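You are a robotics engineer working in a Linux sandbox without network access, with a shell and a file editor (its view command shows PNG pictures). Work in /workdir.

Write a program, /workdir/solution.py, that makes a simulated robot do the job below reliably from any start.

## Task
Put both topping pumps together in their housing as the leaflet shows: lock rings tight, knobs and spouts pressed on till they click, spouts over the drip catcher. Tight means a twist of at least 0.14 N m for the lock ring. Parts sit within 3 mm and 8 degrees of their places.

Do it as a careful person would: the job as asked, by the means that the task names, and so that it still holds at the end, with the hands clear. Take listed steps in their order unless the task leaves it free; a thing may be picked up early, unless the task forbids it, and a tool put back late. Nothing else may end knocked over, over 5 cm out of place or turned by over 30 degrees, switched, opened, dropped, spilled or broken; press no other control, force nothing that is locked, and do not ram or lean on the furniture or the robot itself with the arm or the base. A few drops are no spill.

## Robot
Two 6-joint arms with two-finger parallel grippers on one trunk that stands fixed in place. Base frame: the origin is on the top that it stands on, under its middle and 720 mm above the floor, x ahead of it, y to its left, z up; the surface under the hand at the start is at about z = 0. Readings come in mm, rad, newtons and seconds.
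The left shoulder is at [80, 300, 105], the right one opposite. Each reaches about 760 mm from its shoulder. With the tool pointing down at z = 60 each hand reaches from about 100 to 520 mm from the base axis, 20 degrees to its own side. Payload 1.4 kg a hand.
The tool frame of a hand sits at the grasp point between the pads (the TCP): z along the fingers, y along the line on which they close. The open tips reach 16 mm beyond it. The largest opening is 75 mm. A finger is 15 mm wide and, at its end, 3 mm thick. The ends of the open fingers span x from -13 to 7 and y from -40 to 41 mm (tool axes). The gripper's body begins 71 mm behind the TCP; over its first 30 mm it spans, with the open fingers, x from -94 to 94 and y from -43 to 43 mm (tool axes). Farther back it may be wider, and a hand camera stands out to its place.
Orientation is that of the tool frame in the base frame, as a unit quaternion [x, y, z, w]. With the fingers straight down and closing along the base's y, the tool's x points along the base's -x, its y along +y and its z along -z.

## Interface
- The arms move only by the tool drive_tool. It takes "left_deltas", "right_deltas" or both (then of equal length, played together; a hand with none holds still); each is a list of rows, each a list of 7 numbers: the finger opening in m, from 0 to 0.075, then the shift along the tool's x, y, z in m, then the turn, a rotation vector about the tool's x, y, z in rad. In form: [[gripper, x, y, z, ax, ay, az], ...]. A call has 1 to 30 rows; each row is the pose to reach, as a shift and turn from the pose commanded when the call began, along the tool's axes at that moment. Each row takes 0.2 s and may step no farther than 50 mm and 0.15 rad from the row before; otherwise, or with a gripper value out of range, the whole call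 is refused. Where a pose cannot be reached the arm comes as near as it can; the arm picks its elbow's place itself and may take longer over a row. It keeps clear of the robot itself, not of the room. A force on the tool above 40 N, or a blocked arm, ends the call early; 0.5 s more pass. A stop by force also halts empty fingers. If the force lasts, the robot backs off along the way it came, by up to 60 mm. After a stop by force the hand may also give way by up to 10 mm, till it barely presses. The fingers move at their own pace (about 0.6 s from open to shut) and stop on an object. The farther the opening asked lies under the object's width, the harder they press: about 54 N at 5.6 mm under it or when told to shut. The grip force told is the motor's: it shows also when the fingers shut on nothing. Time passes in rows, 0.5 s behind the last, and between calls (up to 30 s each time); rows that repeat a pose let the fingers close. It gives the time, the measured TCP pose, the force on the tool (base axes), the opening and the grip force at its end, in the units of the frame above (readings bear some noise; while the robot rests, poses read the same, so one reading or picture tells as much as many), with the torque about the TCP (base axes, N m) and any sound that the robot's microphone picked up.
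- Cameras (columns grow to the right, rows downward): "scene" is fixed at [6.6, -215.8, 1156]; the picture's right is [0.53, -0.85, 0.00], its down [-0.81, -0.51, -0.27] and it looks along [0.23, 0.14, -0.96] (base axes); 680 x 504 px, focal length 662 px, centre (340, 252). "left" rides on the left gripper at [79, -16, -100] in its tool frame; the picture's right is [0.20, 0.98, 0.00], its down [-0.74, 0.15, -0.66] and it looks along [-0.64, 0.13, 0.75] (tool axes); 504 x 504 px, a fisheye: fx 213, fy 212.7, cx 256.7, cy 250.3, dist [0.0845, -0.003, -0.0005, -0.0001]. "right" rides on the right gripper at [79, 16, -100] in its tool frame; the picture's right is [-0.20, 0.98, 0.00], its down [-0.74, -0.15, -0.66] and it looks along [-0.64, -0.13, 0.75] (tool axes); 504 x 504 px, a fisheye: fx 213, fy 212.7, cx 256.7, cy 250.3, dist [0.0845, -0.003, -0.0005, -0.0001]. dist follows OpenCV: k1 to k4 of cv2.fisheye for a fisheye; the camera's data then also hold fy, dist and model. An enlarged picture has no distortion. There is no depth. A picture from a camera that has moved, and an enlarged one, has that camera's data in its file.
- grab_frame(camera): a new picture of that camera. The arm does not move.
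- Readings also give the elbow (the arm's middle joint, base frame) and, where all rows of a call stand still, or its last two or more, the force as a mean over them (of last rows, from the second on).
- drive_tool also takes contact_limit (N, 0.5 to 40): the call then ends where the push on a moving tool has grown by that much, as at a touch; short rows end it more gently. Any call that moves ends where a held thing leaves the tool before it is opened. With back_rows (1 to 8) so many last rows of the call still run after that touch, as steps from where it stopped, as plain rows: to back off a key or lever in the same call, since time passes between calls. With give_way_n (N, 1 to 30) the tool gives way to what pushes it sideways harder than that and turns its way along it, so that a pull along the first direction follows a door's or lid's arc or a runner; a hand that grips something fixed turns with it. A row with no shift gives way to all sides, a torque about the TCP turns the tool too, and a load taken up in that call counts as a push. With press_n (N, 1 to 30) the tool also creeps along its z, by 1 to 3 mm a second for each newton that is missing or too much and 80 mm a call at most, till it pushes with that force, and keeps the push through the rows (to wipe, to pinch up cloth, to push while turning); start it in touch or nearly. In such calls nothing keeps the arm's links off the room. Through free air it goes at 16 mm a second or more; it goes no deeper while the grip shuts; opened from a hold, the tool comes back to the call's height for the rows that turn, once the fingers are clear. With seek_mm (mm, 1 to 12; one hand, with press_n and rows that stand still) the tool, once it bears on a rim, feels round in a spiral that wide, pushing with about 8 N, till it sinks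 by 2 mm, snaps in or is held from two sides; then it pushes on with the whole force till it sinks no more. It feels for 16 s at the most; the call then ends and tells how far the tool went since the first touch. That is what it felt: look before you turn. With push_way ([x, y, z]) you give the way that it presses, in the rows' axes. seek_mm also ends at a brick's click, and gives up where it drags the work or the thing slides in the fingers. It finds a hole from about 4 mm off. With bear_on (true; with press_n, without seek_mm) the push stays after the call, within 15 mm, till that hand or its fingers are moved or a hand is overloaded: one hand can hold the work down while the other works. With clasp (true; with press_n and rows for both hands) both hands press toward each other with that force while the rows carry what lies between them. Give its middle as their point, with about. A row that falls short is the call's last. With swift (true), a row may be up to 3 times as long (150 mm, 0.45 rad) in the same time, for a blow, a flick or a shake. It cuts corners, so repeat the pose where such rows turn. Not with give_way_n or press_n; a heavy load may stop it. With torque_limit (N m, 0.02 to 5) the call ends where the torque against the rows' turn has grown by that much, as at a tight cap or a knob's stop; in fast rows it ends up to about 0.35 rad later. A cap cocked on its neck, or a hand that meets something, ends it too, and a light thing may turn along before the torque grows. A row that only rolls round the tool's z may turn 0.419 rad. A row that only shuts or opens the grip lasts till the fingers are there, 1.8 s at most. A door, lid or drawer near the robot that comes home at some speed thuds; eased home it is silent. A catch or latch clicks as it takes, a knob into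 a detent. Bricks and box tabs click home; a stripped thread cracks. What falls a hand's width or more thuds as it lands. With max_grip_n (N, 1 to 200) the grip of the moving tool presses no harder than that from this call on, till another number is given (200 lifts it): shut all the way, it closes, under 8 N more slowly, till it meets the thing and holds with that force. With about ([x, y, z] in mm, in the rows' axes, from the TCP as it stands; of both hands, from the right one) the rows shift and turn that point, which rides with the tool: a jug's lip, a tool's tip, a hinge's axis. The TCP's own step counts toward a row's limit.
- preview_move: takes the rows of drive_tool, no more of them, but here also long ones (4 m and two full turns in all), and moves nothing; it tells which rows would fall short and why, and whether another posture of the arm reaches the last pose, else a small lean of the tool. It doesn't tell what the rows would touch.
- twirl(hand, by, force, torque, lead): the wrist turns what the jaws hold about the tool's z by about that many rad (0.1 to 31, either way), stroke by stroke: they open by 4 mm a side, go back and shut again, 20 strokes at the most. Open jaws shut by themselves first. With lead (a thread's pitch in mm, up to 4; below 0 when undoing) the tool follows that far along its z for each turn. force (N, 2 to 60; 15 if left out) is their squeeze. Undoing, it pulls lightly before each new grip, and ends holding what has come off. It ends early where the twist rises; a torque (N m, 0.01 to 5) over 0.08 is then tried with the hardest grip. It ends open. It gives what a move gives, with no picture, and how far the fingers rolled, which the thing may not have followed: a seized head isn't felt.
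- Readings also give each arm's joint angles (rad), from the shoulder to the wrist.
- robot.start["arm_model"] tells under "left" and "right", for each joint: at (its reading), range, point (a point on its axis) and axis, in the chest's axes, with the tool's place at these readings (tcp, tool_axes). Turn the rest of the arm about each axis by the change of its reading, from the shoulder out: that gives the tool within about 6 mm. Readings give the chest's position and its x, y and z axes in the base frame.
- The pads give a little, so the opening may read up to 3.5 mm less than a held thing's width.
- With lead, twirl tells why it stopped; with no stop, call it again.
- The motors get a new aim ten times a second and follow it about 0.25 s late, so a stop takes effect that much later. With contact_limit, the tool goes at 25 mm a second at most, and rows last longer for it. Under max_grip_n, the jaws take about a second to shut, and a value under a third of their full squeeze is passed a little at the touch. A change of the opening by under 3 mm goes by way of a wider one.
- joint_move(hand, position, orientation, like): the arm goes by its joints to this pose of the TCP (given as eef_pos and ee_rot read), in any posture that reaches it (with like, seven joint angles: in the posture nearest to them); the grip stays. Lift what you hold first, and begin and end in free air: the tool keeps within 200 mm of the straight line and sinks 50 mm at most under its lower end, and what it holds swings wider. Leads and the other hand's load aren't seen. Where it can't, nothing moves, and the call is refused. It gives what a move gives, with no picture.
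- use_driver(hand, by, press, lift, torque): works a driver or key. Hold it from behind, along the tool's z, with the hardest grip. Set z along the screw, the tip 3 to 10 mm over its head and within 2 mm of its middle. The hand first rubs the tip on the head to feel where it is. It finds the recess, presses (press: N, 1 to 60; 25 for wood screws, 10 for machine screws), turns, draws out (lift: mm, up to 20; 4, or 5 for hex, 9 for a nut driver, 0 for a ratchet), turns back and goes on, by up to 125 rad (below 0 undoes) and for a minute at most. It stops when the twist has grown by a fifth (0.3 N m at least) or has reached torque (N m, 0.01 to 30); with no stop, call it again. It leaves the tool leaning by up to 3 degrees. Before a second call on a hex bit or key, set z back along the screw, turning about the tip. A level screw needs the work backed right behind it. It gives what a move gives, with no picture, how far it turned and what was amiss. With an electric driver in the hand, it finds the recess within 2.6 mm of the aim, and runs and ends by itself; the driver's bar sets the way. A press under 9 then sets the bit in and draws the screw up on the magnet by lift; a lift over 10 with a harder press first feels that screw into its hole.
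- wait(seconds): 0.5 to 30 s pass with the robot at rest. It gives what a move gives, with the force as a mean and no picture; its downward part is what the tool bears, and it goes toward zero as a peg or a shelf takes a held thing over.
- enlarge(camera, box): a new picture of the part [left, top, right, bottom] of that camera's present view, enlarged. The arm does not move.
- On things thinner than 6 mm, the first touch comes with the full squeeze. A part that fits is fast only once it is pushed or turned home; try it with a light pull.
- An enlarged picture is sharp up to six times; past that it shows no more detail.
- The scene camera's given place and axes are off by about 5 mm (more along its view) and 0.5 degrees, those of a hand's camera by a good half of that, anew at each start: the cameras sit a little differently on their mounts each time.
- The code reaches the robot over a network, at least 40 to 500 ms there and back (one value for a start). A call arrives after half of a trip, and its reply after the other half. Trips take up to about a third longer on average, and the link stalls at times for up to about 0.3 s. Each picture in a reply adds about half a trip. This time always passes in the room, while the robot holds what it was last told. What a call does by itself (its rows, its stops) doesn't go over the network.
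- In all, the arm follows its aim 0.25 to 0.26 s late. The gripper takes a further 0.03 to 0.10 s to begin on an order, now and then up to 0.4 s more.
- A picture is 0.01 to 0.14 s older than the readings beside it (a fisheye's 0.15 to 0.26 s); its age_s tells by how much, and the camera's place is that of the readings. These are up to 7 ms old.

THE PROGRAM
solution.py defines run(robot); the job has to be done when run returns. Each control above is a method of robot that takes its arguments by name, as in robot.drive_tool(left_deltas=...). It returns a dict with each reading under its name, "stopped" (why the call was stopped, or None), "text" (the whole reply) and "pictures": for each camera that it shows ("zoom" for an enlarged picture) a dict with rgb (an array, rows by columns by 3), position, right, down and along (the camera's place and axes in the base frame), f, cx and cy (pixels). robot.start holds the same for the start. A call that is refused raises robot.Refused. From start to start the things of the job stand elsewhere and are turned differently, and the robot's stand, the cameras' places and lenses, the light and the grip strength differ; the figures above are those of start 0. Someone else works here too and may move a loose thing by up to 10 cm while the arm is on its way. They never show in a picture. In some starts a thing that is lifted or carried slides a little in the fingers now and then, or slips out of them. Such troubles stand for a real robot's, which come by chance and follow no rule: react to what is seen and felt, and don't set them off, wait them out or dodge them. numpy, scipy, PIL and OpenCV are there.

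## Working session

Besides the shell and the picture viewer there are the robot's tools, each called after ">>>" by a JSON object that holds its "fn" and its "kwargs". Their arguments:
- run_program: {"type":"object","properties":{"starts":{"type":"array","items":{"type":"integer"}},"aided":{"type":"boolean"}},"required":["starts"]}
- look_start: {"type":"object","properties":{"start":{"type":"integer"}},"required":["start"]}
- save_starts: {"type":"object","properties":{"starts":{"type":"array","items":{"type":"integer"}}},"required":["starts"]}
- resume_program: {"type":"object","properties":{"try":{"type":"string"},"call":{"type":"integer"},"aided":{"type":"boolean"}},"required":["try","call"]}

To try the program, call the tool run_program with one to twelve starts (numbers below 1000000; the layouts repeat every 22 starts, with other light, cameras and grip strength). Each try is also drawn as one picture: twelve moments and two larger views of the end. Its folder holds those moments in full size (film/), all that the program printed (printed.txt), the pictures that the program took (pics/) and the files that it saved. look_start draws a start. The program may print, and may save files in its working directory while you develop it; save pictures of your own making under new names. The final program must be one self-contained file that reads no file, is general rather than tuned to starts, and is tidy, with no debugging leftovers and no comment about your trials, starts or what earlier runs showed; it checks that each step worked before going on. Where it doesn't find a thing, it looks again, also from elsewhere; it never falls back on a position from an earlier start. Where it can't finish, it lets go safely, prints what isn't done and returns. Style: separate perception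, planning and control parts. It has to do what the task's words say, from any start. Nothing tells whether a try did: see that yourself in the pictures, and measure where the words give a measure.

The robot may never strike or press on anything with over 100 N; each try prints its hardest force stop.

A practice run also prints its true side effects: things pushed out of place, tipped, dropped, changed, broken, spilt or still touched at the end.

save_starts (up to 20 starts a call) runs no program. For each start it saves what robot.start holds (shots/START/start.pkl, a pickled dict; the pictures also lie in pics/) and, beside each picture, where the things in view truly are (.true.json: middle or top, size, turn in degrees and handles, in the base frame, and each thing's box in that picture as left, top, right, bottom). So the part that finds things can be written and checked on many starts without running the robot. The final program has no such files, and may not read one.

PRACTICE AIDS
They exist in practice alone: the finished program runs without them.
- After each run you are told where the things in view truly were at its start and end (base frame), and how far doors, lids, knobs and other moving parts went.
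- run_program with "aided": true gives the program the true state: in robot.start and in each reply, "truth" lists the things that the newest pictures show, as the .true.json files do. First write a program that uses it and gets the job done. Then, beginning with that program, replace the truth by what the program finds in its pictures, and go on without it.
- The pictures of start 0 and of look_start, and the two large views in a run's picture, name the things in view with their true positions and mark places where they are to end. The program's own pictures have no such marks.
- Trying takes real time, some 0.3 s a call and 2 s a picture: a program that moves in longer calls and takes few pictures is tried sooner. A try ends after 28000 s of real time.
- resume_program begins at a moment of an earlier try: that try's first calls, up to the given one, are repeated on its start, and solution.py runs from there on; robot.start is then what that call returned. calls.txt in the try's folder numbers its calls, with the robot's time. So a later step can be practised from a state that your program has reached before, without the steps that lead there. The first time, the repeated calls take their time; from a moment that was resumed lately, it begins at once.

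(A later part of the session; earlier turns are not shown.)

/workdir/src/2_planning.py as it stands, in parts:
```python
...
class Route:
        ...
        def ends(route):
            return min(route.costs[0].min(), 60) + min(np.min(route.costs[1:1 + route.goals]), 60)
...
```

>>> {"fn": "run_program", "kwargs": {"starts": [396,397,398,400,403,405,406,409,415,417,407,401]}}

```text
start 396: the program ran to its end; ended at 1164 s after 687 calls; force stops 0; side effects: none; picture: runs/042_start396/film.png
truly, at the start (base frame, mm): pump housing middle [303.0, -25.0, 41.0], turned -90.0 degrees; drip catcher middle [252.0, -493.0, 10.0], turned 175.0 degrees; pump jar middle [433.0, 379.0, 55.0], turned -41.0 degrees; pump body middle [371.0, 237.0, 65.0], turned 81.0 degrees; valve ball middle [266.0, 233.0, 16.0], turned 166.0 degrees; return spring middle [464.0, 7.0, 35.0], turned 168.0 degrees; plunger middle [280.0, 187.0, 50.0], turned -2.0 degrees; pump jar middle [418.0, -366.0, 58.0], turned 95.0 degrees; pump body middle [387.0, -208.0, 65.0], turned 36.0 degrees; valve ball middle [512.0, -180.0, 8.0], turned 3.0 degrees; return spring middle [92.0, 26.0, 35.0], turned 139.0 degrees; plunger middle [282.0, -207.0, 50.0], turned 14.0 degrees; lock ring middle [70.0, 130.0, 9.0], turned -173.0 degrees; pump knob middle [453.0, 70.0, 13.0], turned -1.0 degrees; spout middle [184.0, 233.0, 9.0], turned 167.0 degrees; lock ring middle [181.0, -359.0, 14.0], turned 76.0 degrees
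truly, at the end (base frame, mm): pump housing middle [302.0, -26.0, 41.0], turned -90.0 degrees; drip catcher middle [235.0, -26.0, 19.0], turned -90.0 degrees; pump jar middle [335.0, 26.0, 62.0], turned -90.0 degrees; pump body middle [335.0, -78.0, 83.0], turned -88.0 degrees; plunger middle [352.0, 26.0, 146.0], turned -3.0 degrees; pump jar middle [335.0, -77.0, 62.0], turned 91.0 degrees; pump body middle [336.0, 26.0, 83.0], turned -91.0 degrees; plunger middle [351.0, -77.0, 146.0], turned 134.0 degrees; lock ring middle [352.0, 26.0, 137.0], turned -159.0 degrees; pump knob middle [352.0, 26.0, 191.0], turned 46.0 degrees; spout middle [267.0, -80.0, 145.0], turned -88.0 degrees; lock ring middle [351.0, -77.0, 137.0], turned -15.0 degrees; pump knob middle [351.0, -77.0, 191.0], turned -160.0 degrees; spout middle [267.0, 27.0, 145.0], turned -91.0 degrees
Both pumps are put together.

start 397: the program ran to its end; ended at 1158 s after 759 calls; force stops 0; side effects: none; picture: runs/042_start397/film.png
truly, at the start (base frame, mm): pump housing middle [303.0, -125.0, 41.0], turned -90.0 degrees; drip catcher middle [468.0, -621.0, 10.0], turned -173.0 degrees; pump jar middle [470.0, 224.0, 58.0], turned -178.0 degrees; pump body middle [462.0, 37.0, 65.0], turned -178.0 degrees; return spring middle [88.0, -77.0, 35.0], turned 133.0 degrees; plunger middle [242.0, 108.0, 50.0], turned -53.0 degrees; pump jar middle [441.0, -455.0, 58.0], turned 70.0 degrees; pump body middle [410.0, -320.0, 65.0], turned -91.0 degrees; valve ball middle [132.0, -314.0, 8.0], turned 138.0 degrees; return spring middle [355.0, -540.0, 35.0], turned 62.0 degrees; plunger middle [70.0, -414.0, 42.0], turned -163.0 degrees; lock ring middle [140.0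, 92.0, 9.0], turned 141.0 degrees; pump knob middle [317.0, 206.0, 22.0], turned 86.0 degrees; spout middle [302.0, 314.0, 8.0], turned 49.0 degrees; lock ring middle [179.0, -555.0, 9.0], turned -129.0 degrees; pump knob middle [42.0, -168.0, 13.0], turned -136.0 degrees
truly, at the end (base frame, mm): pump housing middle [303.0, -125.0, 41.0], turned -90.0 degrees; drip catcher middle [236.0, -125.0, 19.0], turned 90.0 degrees; pump jar middle [336.0, -73.0, 62.0], turned 89.0 degrees; pump body middle [336.0, -73.0, 83.0], turned -92.0 degrees; plunger middle [352.0, -73.0, 146.0], turned -87.0 degrees; pump jar middle [336.0, -176.0, 62.0], turned 90.0 degrees; pump body middle [336.0, -175.0, 83.0], turned -90.0 degrees; plunger middle [353.0, -175.0, 146.0], turned 2.0 degrees; lock ring middle [352.0, -175.0, 137.0], turned 171.0 degrees; pump knob middle [352.0, -73.0, 191.0], turned 27.0 degrees; spout middle [268.0, -71.0, 145.0], turned -92.0 degrees; lock ring middle [352.0, -74.0, 137.0], turned -26.0 degrees; pump knob middle [353.0, -175.0, 191.0], turned 73.0 degrees; spout middle [268.0, -175.0, 145.0], turned -90.0 degrees
spout: it didn't click
Both pumps are put together.

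start 398: the simulator could not run this start; take another

start 400: the program ran to its end; ended at 1343 s after 811 calls; force stops 0; side effects: none; picture: runs/042_start400/film.png
truly, at the start (base frame, mm): pump housing middle [325.0, -212.0, 41.0], turned -94.0 degrees; drip catcher middle [364.0, -765.0, 10.0], turned -175.0 degrees; pump jar middle [384.0, 79.0, 58.0], turned -142.0 degrees; pump body middle [413.0, -28.0, 65.0], turned -90.0 degrees; return spring middle [350.0, 169.0, 35.0], turned 3.0 degrees; plunger middle [84.0, -48.0, 42.0], turned -152.0 degrees; pump jar middle [583.0, -566.0, 50.0], turned 160.0 degrees; pump body middle [413.0, -422.0, 65.0], turned -90.0 degrees; return spring middle [242.0, -398.0, 43.0], turned -52.0 degrees; plunger middle [374.0, -485.0, 50.0], turned 14.0 degrees; lock ring middle [90.0, 54.0, 9.0], turned 173.0 degrees; pump knob middle [402.0, 176.0, 13.0], turned 170.0 degrees; spout middle [200.0, 76.0, 17.0], turned 0.0 degrees; lock ring middle [375.0, -665.0, 9.0], turned 114.0 degrees; pump knob middle [475.0, -342.0, 13.0], turned -96.0 degrees; spout middle [163.0, -382.0, 8.0], turned -23.0 degrees
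truly, at the end (base frame, mm): pump housing middle [325.0, -212.0, 41.0], turned -94.0 degrees; drip catcher middle [258.0, -208.0, 19.0], turned 86.0 degrees; pump jar middle [355.0, -266.0, 62.0], turned -95.0 degrees; pump body middle [360.0, -162.0, 83.0], turned -95.0 degrees; plunger middle [376.0, -164.0, 146.0], turned 23.0 degrees; pump jar middle [361.0, -162.0, 62.0], turned 86.0 degrees; pump body middle [355.0, -267.0, 83.0], turned -95.0 degrees; plunger middle [371.0, -268.0, 146.0], turned 69.0 degrees; lock ring middle [376.0, -164.0, 137.0], turned -43.0 degrees; pump knob middle [376.0, -164.0, 191.0], turned 150.0 degrees; spout middle [287.0, -260.0, 145.0], turned -96.0 degrees; lock ring middle [371.0, -268.0, 137.0], turned 153.0 degrees; pump knob middle [371.0, -268.0, 191.0], turned -130.0 degrees; spout middle [292.0, -157.0, 145.0], turned -95.0 degrees; teal drying board middle [341.0, -470.0, 23.0], turned -91.0 degrees
jar: something is in the way
jar: the jar doesn't lie as planned
spring: the spring slid in the fingers
Both pumps are put together.

start 403: the program ran to its end; ended at 1137 s after 731 calls; force stops 0; side effects: none; picture: runs/042_start403/film.png
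truly, at the start (base frame, mm): pump housing middle [287.0, 184.0, 41.0], turned 93.0 degrees; drip catcher middle [516.0, -274.0, 10.0], turned -153.0 degrees; pump jar middle [334.0, 592.0, 50.0], turned -113.0 degrees; pump body middle [270.0, 355.0, 65.0], turned -85.0 degrees; valve ball middle [524.0, 529.0, 8.0], turned -168.0 degrees; return spring middle [375.0, 491.0, 43.0], turned -67.0 degrees; plunger middle [99.0, 191.0, 42.0], turned -13.0 degrees; pump jar middle [518.0, -116.0, 55.0], turned -117.0 degrees; pump body middle [387.0, -27.0, 65.0], turned 13.0 degrees; valve ball middle [434.0, 243.0, 8.0], turned 175.0 degrees; return spring middle [247.0, 39.0, 43.0], turned 69.0 degrees; plunger middle [189.0, -229.0, 42.0], turned 85.0 degrees; lock ring middle [116.0, 470.0, 9.0], turned 123.0 degrees; pump knob middle [230.0, 580.0, 13.0], turned -100.0 degrees; spout middle [195.0, 603.0, 8.0], turned 132.0 degrees; lock ring middle [349.0, -150.0, 17.0], turned -34.0 degrees
truly, at the end (base frame, mm): pump housing middle [287.0, 184.0, 41.0], turned 93.0 degrees; drip catcher middle [354.0, 187.0, 19.0], turned 93.0 degrees; pump jar middle [252.0, 234.0, 62.0], turned -89.0 degrees; pump body middle [257.0, 130.0, 83.0], turned 92.0 degrees; plunger middle [241.0, 129.0, 146.0], turned -69.0 degrees; pump jar middle [257.0, 130.0, 62.0], turned -88.0 degrees; pump body middle [252.0, 234.0, 83.0], turned 91.0 degrees; plunger middle [236.0, 233.0, 146.0], turned 146.0 degrees; lock ring middle [241.0, 129.0, 137.0], turned -17.0 degrees; pump knob middle [241.0, 129.0, 191.0], turned 45.0 degrees; spout middle [321.0, 235.0, 145.0], turned 91.0 degrees; lock ring middle [236.0, 234.0, 137.0], turned -3.0 degrees; pump knob middle [236.0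, 233.0, 191.0], turned 17.0 degrees; spout middle [326.0, 133.0, 145.0], turned 93.0 degrees
Both pumps are put together.

start 405: the program ran to its end; ended at 1010 s after 706 calls; force stops 0; side effects: none; picture: runs/042_start405/film.png
truly, at the start (base frame, mm): pump housing middle [303.0, -225.0, 41.0], turned -90.0 degrees; drip catcher middle [278.0, -652.0, 10.0], turned -175.0 degrees; pump jar middle [413.0, 72.0, 58.0], turned -90.0 degrees; pump body middle [346.0, 190.0, 57.0], turned -81.0 degrees; valve ball middle [442.0, -130.0, 8.0], turned -124.0 degrees; return spring middle [243.0, 82.0, 43.0], turned 0.0 degrees; plunger middle [465.0, 204.0, 42.0], turned -16.0 degrees; pump jar middle [413.0, -522.0, 58.0], turned -90.0 degrees; pump body middle [373.0, -413.0, 65.0], turned 11.0 degrees; valve ball middle [158.0, -378.0, 8.0], turned 162.0 degrees; return spring middle [18.0, -465.0, 35.0], turned 177.0 degrees; plunger middle [485.0, -619.0, 42.0], turned 166.0 degrees; lock ring middle [384.0, -12.0, 17.0], turned 71.0 degrees; pump knob middle [532.0, 108.0, 13.0], turned 9.0 degrees; spout middle [133.0, -75.0, 8.0], turned 168.0 degrees; lock ring middle [59.0, -125.0, 9.0], turned -128.0 degrees
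truly, at the end (base frame, mm): pump housing middle [303.0, -225.0, 41.0], turned -90.0 degrees; drip catcher middle [236.0, -226.0, 19.0], turned 90.0 degrees; pump jar middle [336.0, -173.0, 62.0], turned -91.0 degrees; pump body middle [337.0, -174.0, 83.0], turned -90.0 degrees; plunger middle [353.0, -174.0, 146.0], turned -65.0 degrees; pump jar middle [336.0, -277.0, 62.0], turned -91.0 degrees; pump body middle [335.0, -277.0, 83.0], turned -91.0 degrees; plunger middle [352.0, -277.0, 146.0], turned -166.0 degrees; lock ring middle [353.0, -174.0, 137.0], turned 102.0 degrees; pump knob middle [353.0, -174.0, 191.0], turned -4.0 degrees; spout middle [266.0, -275.0, 145.0], turned -91.0 degrees; lock ring middle [351.0, -277.0, 137.0], turned 171.0 degrees; pump knob middle [352.0, -277.0, 191.0], turned 0.0 degrees; spout middle [268.0, -173.0, 145.0], turned -90.0 degrees; teal drying board middle [338.0, -470.0, 23.0], turned -90.0 degrees
brown knob: the place is out of reach
spout: the spout slid in the fingers
Both pumps are put together.

start 406: the program ran to its end; ended at 1008 s after 717 calls; force stops 0; side effects: none; picture: runs/042_start406/film.png
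truly, at the start (base frame, mm): pump housing middle [322.0, 75.0, 41.0], turned -90.0 degrees; drip catcher middle [324.0, -409.0, 10.0], turned -29.0 degrees; pump jar middle [450.0, 396.0, 58.0], turned -144.0 degrees; pump body middle [421.0, 264.0, 65.0], turned -91.0 degrees; valve ball middle [307.0, 473.0, 8.0], turned 95.0 degrees; return spring middle [305.0, 267.0, 43.0], turned -110.0 degrees; plunger middle [224.0, 466.0, 42.0], turned -30.0 degrees; pump jar middle [522.0, -277.0, 55.0], turned 49.0 degrees; pump body middle [334.0, -129.0, 65.0], turned -155.0 degrees; return spring middle [87.0, -55.0, 35.0], turned -27.0 degrees; plunger middle [479.0, -59.0, 42.0], turned -4.0 degrees; pump knob middle [158.0, 284.0, 13.0], turned -153.0 degrees; spout middle [280.0, 379.0, 16.0], turned -33.0 degrees; lock ring middle [145.0, 98.0, 9.0], turned 60.0 degrees; pump knob middle [47.0, -167.0, 13.0], turned 44.0 degrees; spout middle [436.0, -192.0, 16.0], turned -72.0 degrees
truly, at the end (base frame, mm): pump housing middle [321.0, 74.0, 41.0], turned -89.0 degrees; drip catcher middle [254.0, 74.0, 19.0], turned -89.0 degrees; pump jar middle [353.0, 127.0, 62.0], turned -88.0 degrees; pump body middle [353.0, 126.0, 83.0], turned -88.0 degrees; plunger middle [370.0, 127.0, 146.0], turned -74.0 degrees; pump jar middle [355.0, 22.0, 62.0], turned 90.0 degrees; pump body middle [355.0, 22.0, 83.0], turned -91.0 degrees; plunger middle [371.0, 22.0, 146.0], turned -110.0 degrees; lock ring middle [371.0, 22.0, 137.0], turned -134.0 degrees; pump knob middle [370.0, 127.0, 191.0], turned -16.0 degrees; spout middle [285.0, 125.0, 145.0], turned -90.0 degrees; lock ring middle [369.0, 127.0, 137.0], turned 137.0 degrees; pump knob middle [371.0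, 22.0, 191.0], turned 153.0 degrees; spout middle [286.0, 22.0, 145.0], turned -89.0 degrees
Both pumps are put together.

start 409: the program ran to its end; ended at 963 s after 651 calls; force stops 0; side effects: none; picture: runs/042_start409/film.png
truly, at the start (base frame, mm): pump housing middle [306.0, -66.0, 41.0], turned -96.0 degrees; drip catcher middle [140.0, -557.0, 10.0], turned 149.0 degrees; pump jar middle [446.0, 294.0, 55.0], turned 14.0 degrees; pump body middle [-17.0, 140.0, 57.0], turned 49.0 degrees; valve ball middle [47.0, -94.0, 8.0], turned -86.0 degrees; return spring middle [90.0, 46.0, 35.0], turned -72.0 degrees; plunger middle [283.0, 155.0, 50.0], turned -65.0 degrees; pump jar middle [401.0, -426.0, 58.0], turned 108.0 degrees; pump body middle [363.0, -272.0, 65.0], turned -90.0 degrees; valve ball middle [318.0, -211.0, 16.0], turned 118.0 degrees; return spring middle [299.0, -389.0, 43.0], turned 0.0 degrees; plunger middle [132.0, -65.0, 42.0], turned 158.0 degrees; lock ring middle [343.0, 91.0, 17.0], turned -76.0 degrees; pump knob middle [255.0, 400.0, 13.0], turned 146.0 degrees; spout middle [251.0, 307.0, 12.0], turned 120.0 degrees; lock ring middle [245.0, -303.0, 17.0], turned 149.0 degrees
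truly, at the end (base frame, mm): pump housing middle [306.0, -66.0, 41.0], turned -96.0 degrees; drip catcher middle [239.0, -58.0, 19.0], turned 84.0 degrees; pump jar middle [344.0, -17.0, 62.0], turned -97.0 degrees; pump body middle [344.0, -17.0, 83.0], turned -98.0 degrees; plunger middle [359.0, -19.0, 146.0], turned 33.0 degrees; pump jar middle [333.0, -122.0, 62.0], turned 84.0 degrees; pump body middle [333.0, -121.0, 83.0], turned -96.0 degrees; plunger middle [349.0, -123.0, 146.0], turned 124.0 degrees; lock ring middle [360.0, -19.0, 137.0], turned -8.0 degrees; pump knob middle [359.0, -19.0, 191.0], turned 22.0 degrees; spout middle [276.0, -8.0, 145.0], turned -98.0 degrees; lock ring middle [349.0, -123.0, 137.0], turned 128.0 degrees; pump knob middle [349.0, -123.0, 191.0], turned -160.0 degrees; spout middle [265.0, -114.0, 145.0], turned -96.0 degrees
Both pumps are put together.

start 415: the program ran to its end; ended at 1136 s after 791 calls; force stops 0; side effects: none; picture: runs/042_start415/film.png
truly, at the start (base frame, mm): pump housing middle [388.0, -228.0, 41.0], turned 7.0 degrees; drip catcher middle [306.0, -726.0, 10.0], turned -153.0 degrees; pump jar middle [413.0, 72.0, 58.0], turned -90.0 degrees; pump body middle [384.0, 191.0, 57.0], turned 92.0 degrees; valve ball middle [276.0, 19.0, 16.0], turned -97.0 degrees; return spring middle [133.0, 149.0, 35.0], turned 20.0 degrees; plunger middle [209.0, -137.0, 42.0], turned -60.0 degrees; pump jar middle [386.0, -577.0, 58.0], turned -144.0 degrees; pump body middle [413.0, -422.0, 65.0], turned -90.0 degrees; return spring middle [196.0, -230.0, 35.0], turned 60.0 degrees; plunger middle [601.0, -553.0, 42.0], turned 94.0 degrees; lock ring middle [250.0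, 197.0, 9.0], turned -124.0 degrees; pump knob middle [136.0, 29.0, 13.0], turned 2.0 degrees; spout middle [449.0, -36.0, 18.0], turned -110.0 degrees; lock ring middle [33.0, -461.0, 9.0], turned -147.0 degrees; pump knob middle [158.0, -545.0, 13.0], turned 97.0 degrees
truly, at the end (base frame, mm): pump housing middle [388.0, -228.0, 41.0], turned 7.0 degrees; drip catcher middle [397.0, -295.0, 19.0], turned -173.0 degrees; pump jar middle [333.0, -201.0, 62.0], turned -173.0 degrees; pump body middle [436.0, -189.0, 83.0], turned 6.0 degrees; plunger middle [435.0, -172.0, 146.0], turned 172.0 degrees; pump jar middle [436.0, -189.0, 62.0], turned 7.0 degrees; pump body middle [333.0, -202.0, 83.0], turned 7.0 degrees; plunger middle [331.0, -186.0, 146.0], turned 146.0 degrees; lock ring middle [331.0, -186.0, 137.0], turned 167.0 degrees; pump knob middle [331.0, -186.0, 191.0], turned -72.0 degrees; spout middle [342.0, -270.0, 145.0], turned 8.0 degrees; lock ring middle [435.0, -173.0, 137.0], turned 29.0 degrees; pump knob middle [435.0, -172.0, 191.0], turned -166.0 degrees; spout middle [444.0, -257.0, 145.0], turned 6.0 degrees
ball: the arm fell short
ring: stopped in row 25 (right hand): the held thing left the tool; the commanded pose is now the measured one
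ring: the arm fell short
spout: the arm fell short
Both pumps are put together.

start 417: the program ran to its end; ended at 1145 s after 789 calls; force stops 0; side effects: none; picture: runs/042_start417/film.png
truly, at the start (base frame, mm): pump housing middle [317.0, 169.0, 41.0], turned -89.0 degrees; drip catcher middle [375.0, -314.0, 10.0], turned -44.0 degrees; pump jar middle [377.0, 537.0, 58.0], turned -153.0 degrees; pump body middle [413.0, 372.0, 65.0], turned -90.0 degrees; valve ball middle [119.0, 88.0, 8.0], turned -62.0 degrees; return spring middle [451.0, 270.0, 11.0], turned -179.0 degrees; plunger middle [238.0, 567.0, 42.0], turned 174.0 degrees; pump jar middle [452.0, -149.0, 58.0], turned -25.0 degrees; pump body middle [418.0, -27.0, 65.0], turned -93.0 degrees; return spring middle [68.0, 110.0, 35.0], turned -124.0 degrees; plunger middle [344.0, -113.0, 50.0], turned 118.0 degrees; lock ring middle [129.0, 521.0, 9.0], turned 143.0 degrees; pump knob middle [277.0, 337.0, 21.0], turned -140.0 degrees; spout middle [239.0, 401.0, 16.0], turned -92.0 degrees; lock ring middle [260.0, -175.0, 17.0], turned -168.0 degrees; pump knob middle [278.0, -99.0, 21.0], turned 137.0 degrees
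truly, at the end (base frame, mm): pump housing middle [317.0, 169.0, 41.0], turned -89.0 degrees; drip catcher middle [250.0, 167.0, 19.0], turned 91.0 degrees; pump jar middle [349.0, 221.0, 62.0], turned 91.0 degrees; pump body middle [349.0, 221.0, 83.0], turned -88.0 degrees; plunger middle [365.0, 221.0, 146.0], turned 115.0 degrees; pump jar middle [350.0, 117.0, 62.0], turned 91.0 degrees; pump body middle [349.0, 117.0, 83.0], turned -89.0 degrees; plunger middle [366.0, 117.0, 146.0], turned -93.0 degrees; lock ring middle [365.0, 221.0, 137.0], turned 32.0 degrees; pump knob middle [365.0, 221.0, 191.0], turned 145.0 degrees; spout middle [280.0, 218.0, 145.0], turned -88.0 degrees; lock ring middle [365.0, 117.0, 137.0], turned -179.0 degrees; pump knob middle [366.0, 117.0, 191.0], turned 151.0 degrees; spout middle [280.0, 116.0, 145.0], turned -90.0 degrees
jar: the jar doesn't lie as planned
spout: the fingers didn't get round the spout
Both pumps are put together.

start 407: the program ran to its end; ended at 1173 s after 680 calls; force stops 0; side effects: none; picture: runs/042_start407/film.png
truly, at the start (base frame, mm): pump housing middle [303.0, -125.0, 41.0], turned -90.0 degrees; drip catcher middle [317.0, -628.0, 10.0], turned -130.0 degrees; pump jar middle [372.0, 223.0, 58.0], turned 20.0 degrees; pump body middle [517.0, 261.0, 57.0], turned -157.0 degrees; valve ball middle [65.0, -99.0, 8.0], turned -112.0 degrees; return spring middle [453.0, -122.0, 35.0], turned 106.0 degrees; plunger middle [287.0, 68.0, 50.0], turned -100.0 degrees; pump jar middle [387.0, -460.0, 58.0], turned -29.0 degrees; pump body middle [542.0, -435.0, 57.0], turned -159.0 degrees; valve ball middle [144.0, -25.0, 8.0], turned 63.0 degrees;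 return spring middle [384.0, -286.0, 43.0], turned -76.0 degrees; plunger middle [126.0, -290.0, 9.0], turned -84.0 degrees; lock ring middle [450.0, -43.0, 9.0], turned 21.0 degrees; pump knob middle [103.0, 83.0, 13.0], turned 84.0 degrees; spout middle [381.0, 73.0, 16.0], turned 173.0 degrees; lock ring middle [448.0, -195.0, 9.0], turned 179.0 degrees
truly, at the end (base frame, mm): pump housing middle [303.0, -124.0, 41.0], turned -90.0 degrees; drip catcher middle [235.0, -125.0, 19.0], turned 90.0 degrees; pump jar middle [336.0, -72.0, 62.0], turned 89.0 degrees; pump body middle [336.0, -72.0, 83.0], turned -91.0 degrees; plunger middle [352.0, -176.0, 146.0], turned -105.0 degrees; pump jar middle [336.0, -176.0, 62.0], turned -91.0 degrees; pump body middle [336.0, -176.0, 83.0], turned -90.0 degrees; plunger middle [352.0, -72.0, 146.0], turned -132.0 degrees; lock ring middle [352.0, -176.0, 137.0], turned 65.0 degrees; pump knob middle [352.0, -72.0, 191.0], turned 9.0 degrees; spout middle [267.0, -71.0, 145.0], turned -90.0 degrees; lock ring middle [352.0, -72.0, 137.0], turned -158.0 degrees; pump knob middle [352.0, -176.0, 191.0], turned -73.0 degrees; spout middle [267.0, -176.0, 145.0], turned -91.0 degrees
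plunger: the fingers missed the plunger
plunger: the plunger doesn't lie as planned
catcher: the catcher slid in the fingers
Both pumps are put together.

start 401: the program ran to its end; ended at 1154 s after 683 calls; force stops 0; side effects: none; picture: runs/042_start401/film.png
truly, at the start (base frame, mm): pump housing middle [305.0, -206.0, 41.0], turned 89.0 degrees; drip catcher middle [391.0, -673.0, 10.0], turned 177.0 degrees; pump jar middle [420.0, 149.0, 56.0], turned 32.0 degrees; pump body middle [458.0, -193.0, 57.0], turned -1.0 degrees; valve ball middle [136.0, 121.0, 8.0], turned -91.0 degrees; return spring middle [182.0, 171.0, 35.0], turned -113.0 degrees; plunger middle [127.0, 54.0, 42.0], turned 35.0 degrees; pump jar middle [413.0, -522.0, 58.0], turned -90.0 degrees; pump body middle [413.0, -422.0, 65.0], turned -90.0 degrees; valve ball middle [143.0, -297.0, 8.0], turned -34.0 degrees; return spring middle [393.0, -332.0, 35.0], turned -179.0 degrees; plunger middle [287.0, -524.0, 50.0], turned -85.0 degrees; lock ring middle [279.0, 1.0, 17.0], turned 142.0 degrees; pump knob middle [374.0, -4.0, 21.0], turned 73.0 degrees; spout middle [278.0, 176.0, 8.0], turned 134.0 degrees; lock ring middle [324.0, -350.0, 15.0], turned 7.0 degrees
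truly, at the end (base frame, mm): pump housing middle [305.0, -206.0, 41.0], turned 89.0 degrees; drip catcher middle [372.0, -206.0, 19.0], turned 89.0 degrees; pump jar middle [273.0, -153.0, 62.0], turned -91.0 degrees; pump body middle [270.0, -257.0, 83.0], turned 88.0 degrees; plunger middle [255.0, -256.0, 146.0], turned -28.0 degrees; pump jar middle [270.0, -257.0, 62.0], turned -92.0 degrees; pump body middle [273.0, -154.0, 83.0], turned 89.0 degrees; plunger middle [257.0, -154.0, 146.0], turned 4.0 degrees; lock ring middle [254.0, -256.0, 137.0], turned 170.0 degrees; pump knob middle [255.0, -256.0, 191.0], turned 101.0 degrees; spout middle [339.0, -259.0, 145.0], turned 88.0 degrees; lock ring middle [257.0, -154.0, 137.0], turned -102.0 degrees; pump knob middle [257.0, -154.0, 191.0], turned -153.0 degrees; spout middle [341.0, -155.0, 145.0], turned 89.0 degrees; teal drying board middle [339.0, -470.0, 23.0], turned -90.0 degrees
Both pumps are put together.
```

```bash
cd /workdir; ls runs/042_start396/film runs/042_start396/pics | (head -18; tail -6); python3 - <<'EOF'
import glob,cv2,numpy as np,json
ims=[]
for d in sorted(glob.glob('runs/042_start*')):
    zs=sorted(glob.glob(d+'/pics/*zoom*.png')+glob.glob(d+'/pics/*zoom*.jpg'))
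    if not zs: continue
    im=cv2.resize(cv2.imread(zs[-1]),(360,360));cv2.putText(im,d[-3:],(5,25),0,0.8,(0,255,255),2);ims.append(im)
ims+=[0*ims[0]]*(-len(ims)%4)
cv2.imwrite('/tmp/ends.png',np.vstack([np.hstack(ims[i:i+4]) for i in range(0,len(ims),4)]))
EOF
```

```text
runs/042_start396/film:
00_0s.png
01_44s.png
02_93s.png
03_137s.png
04_193s.png
05_272s.png
06_342s.png
07_480s.png
08_676s.png
09_844s.png
10_999s.png
11_1164s.png

runs/042_start396/pics:
000_left.json
000_left.png
000_right.json
737_zoom.json
737_zoom.png
738_zoom.json
738_zoom.png
739_left.json
739_left.png
```

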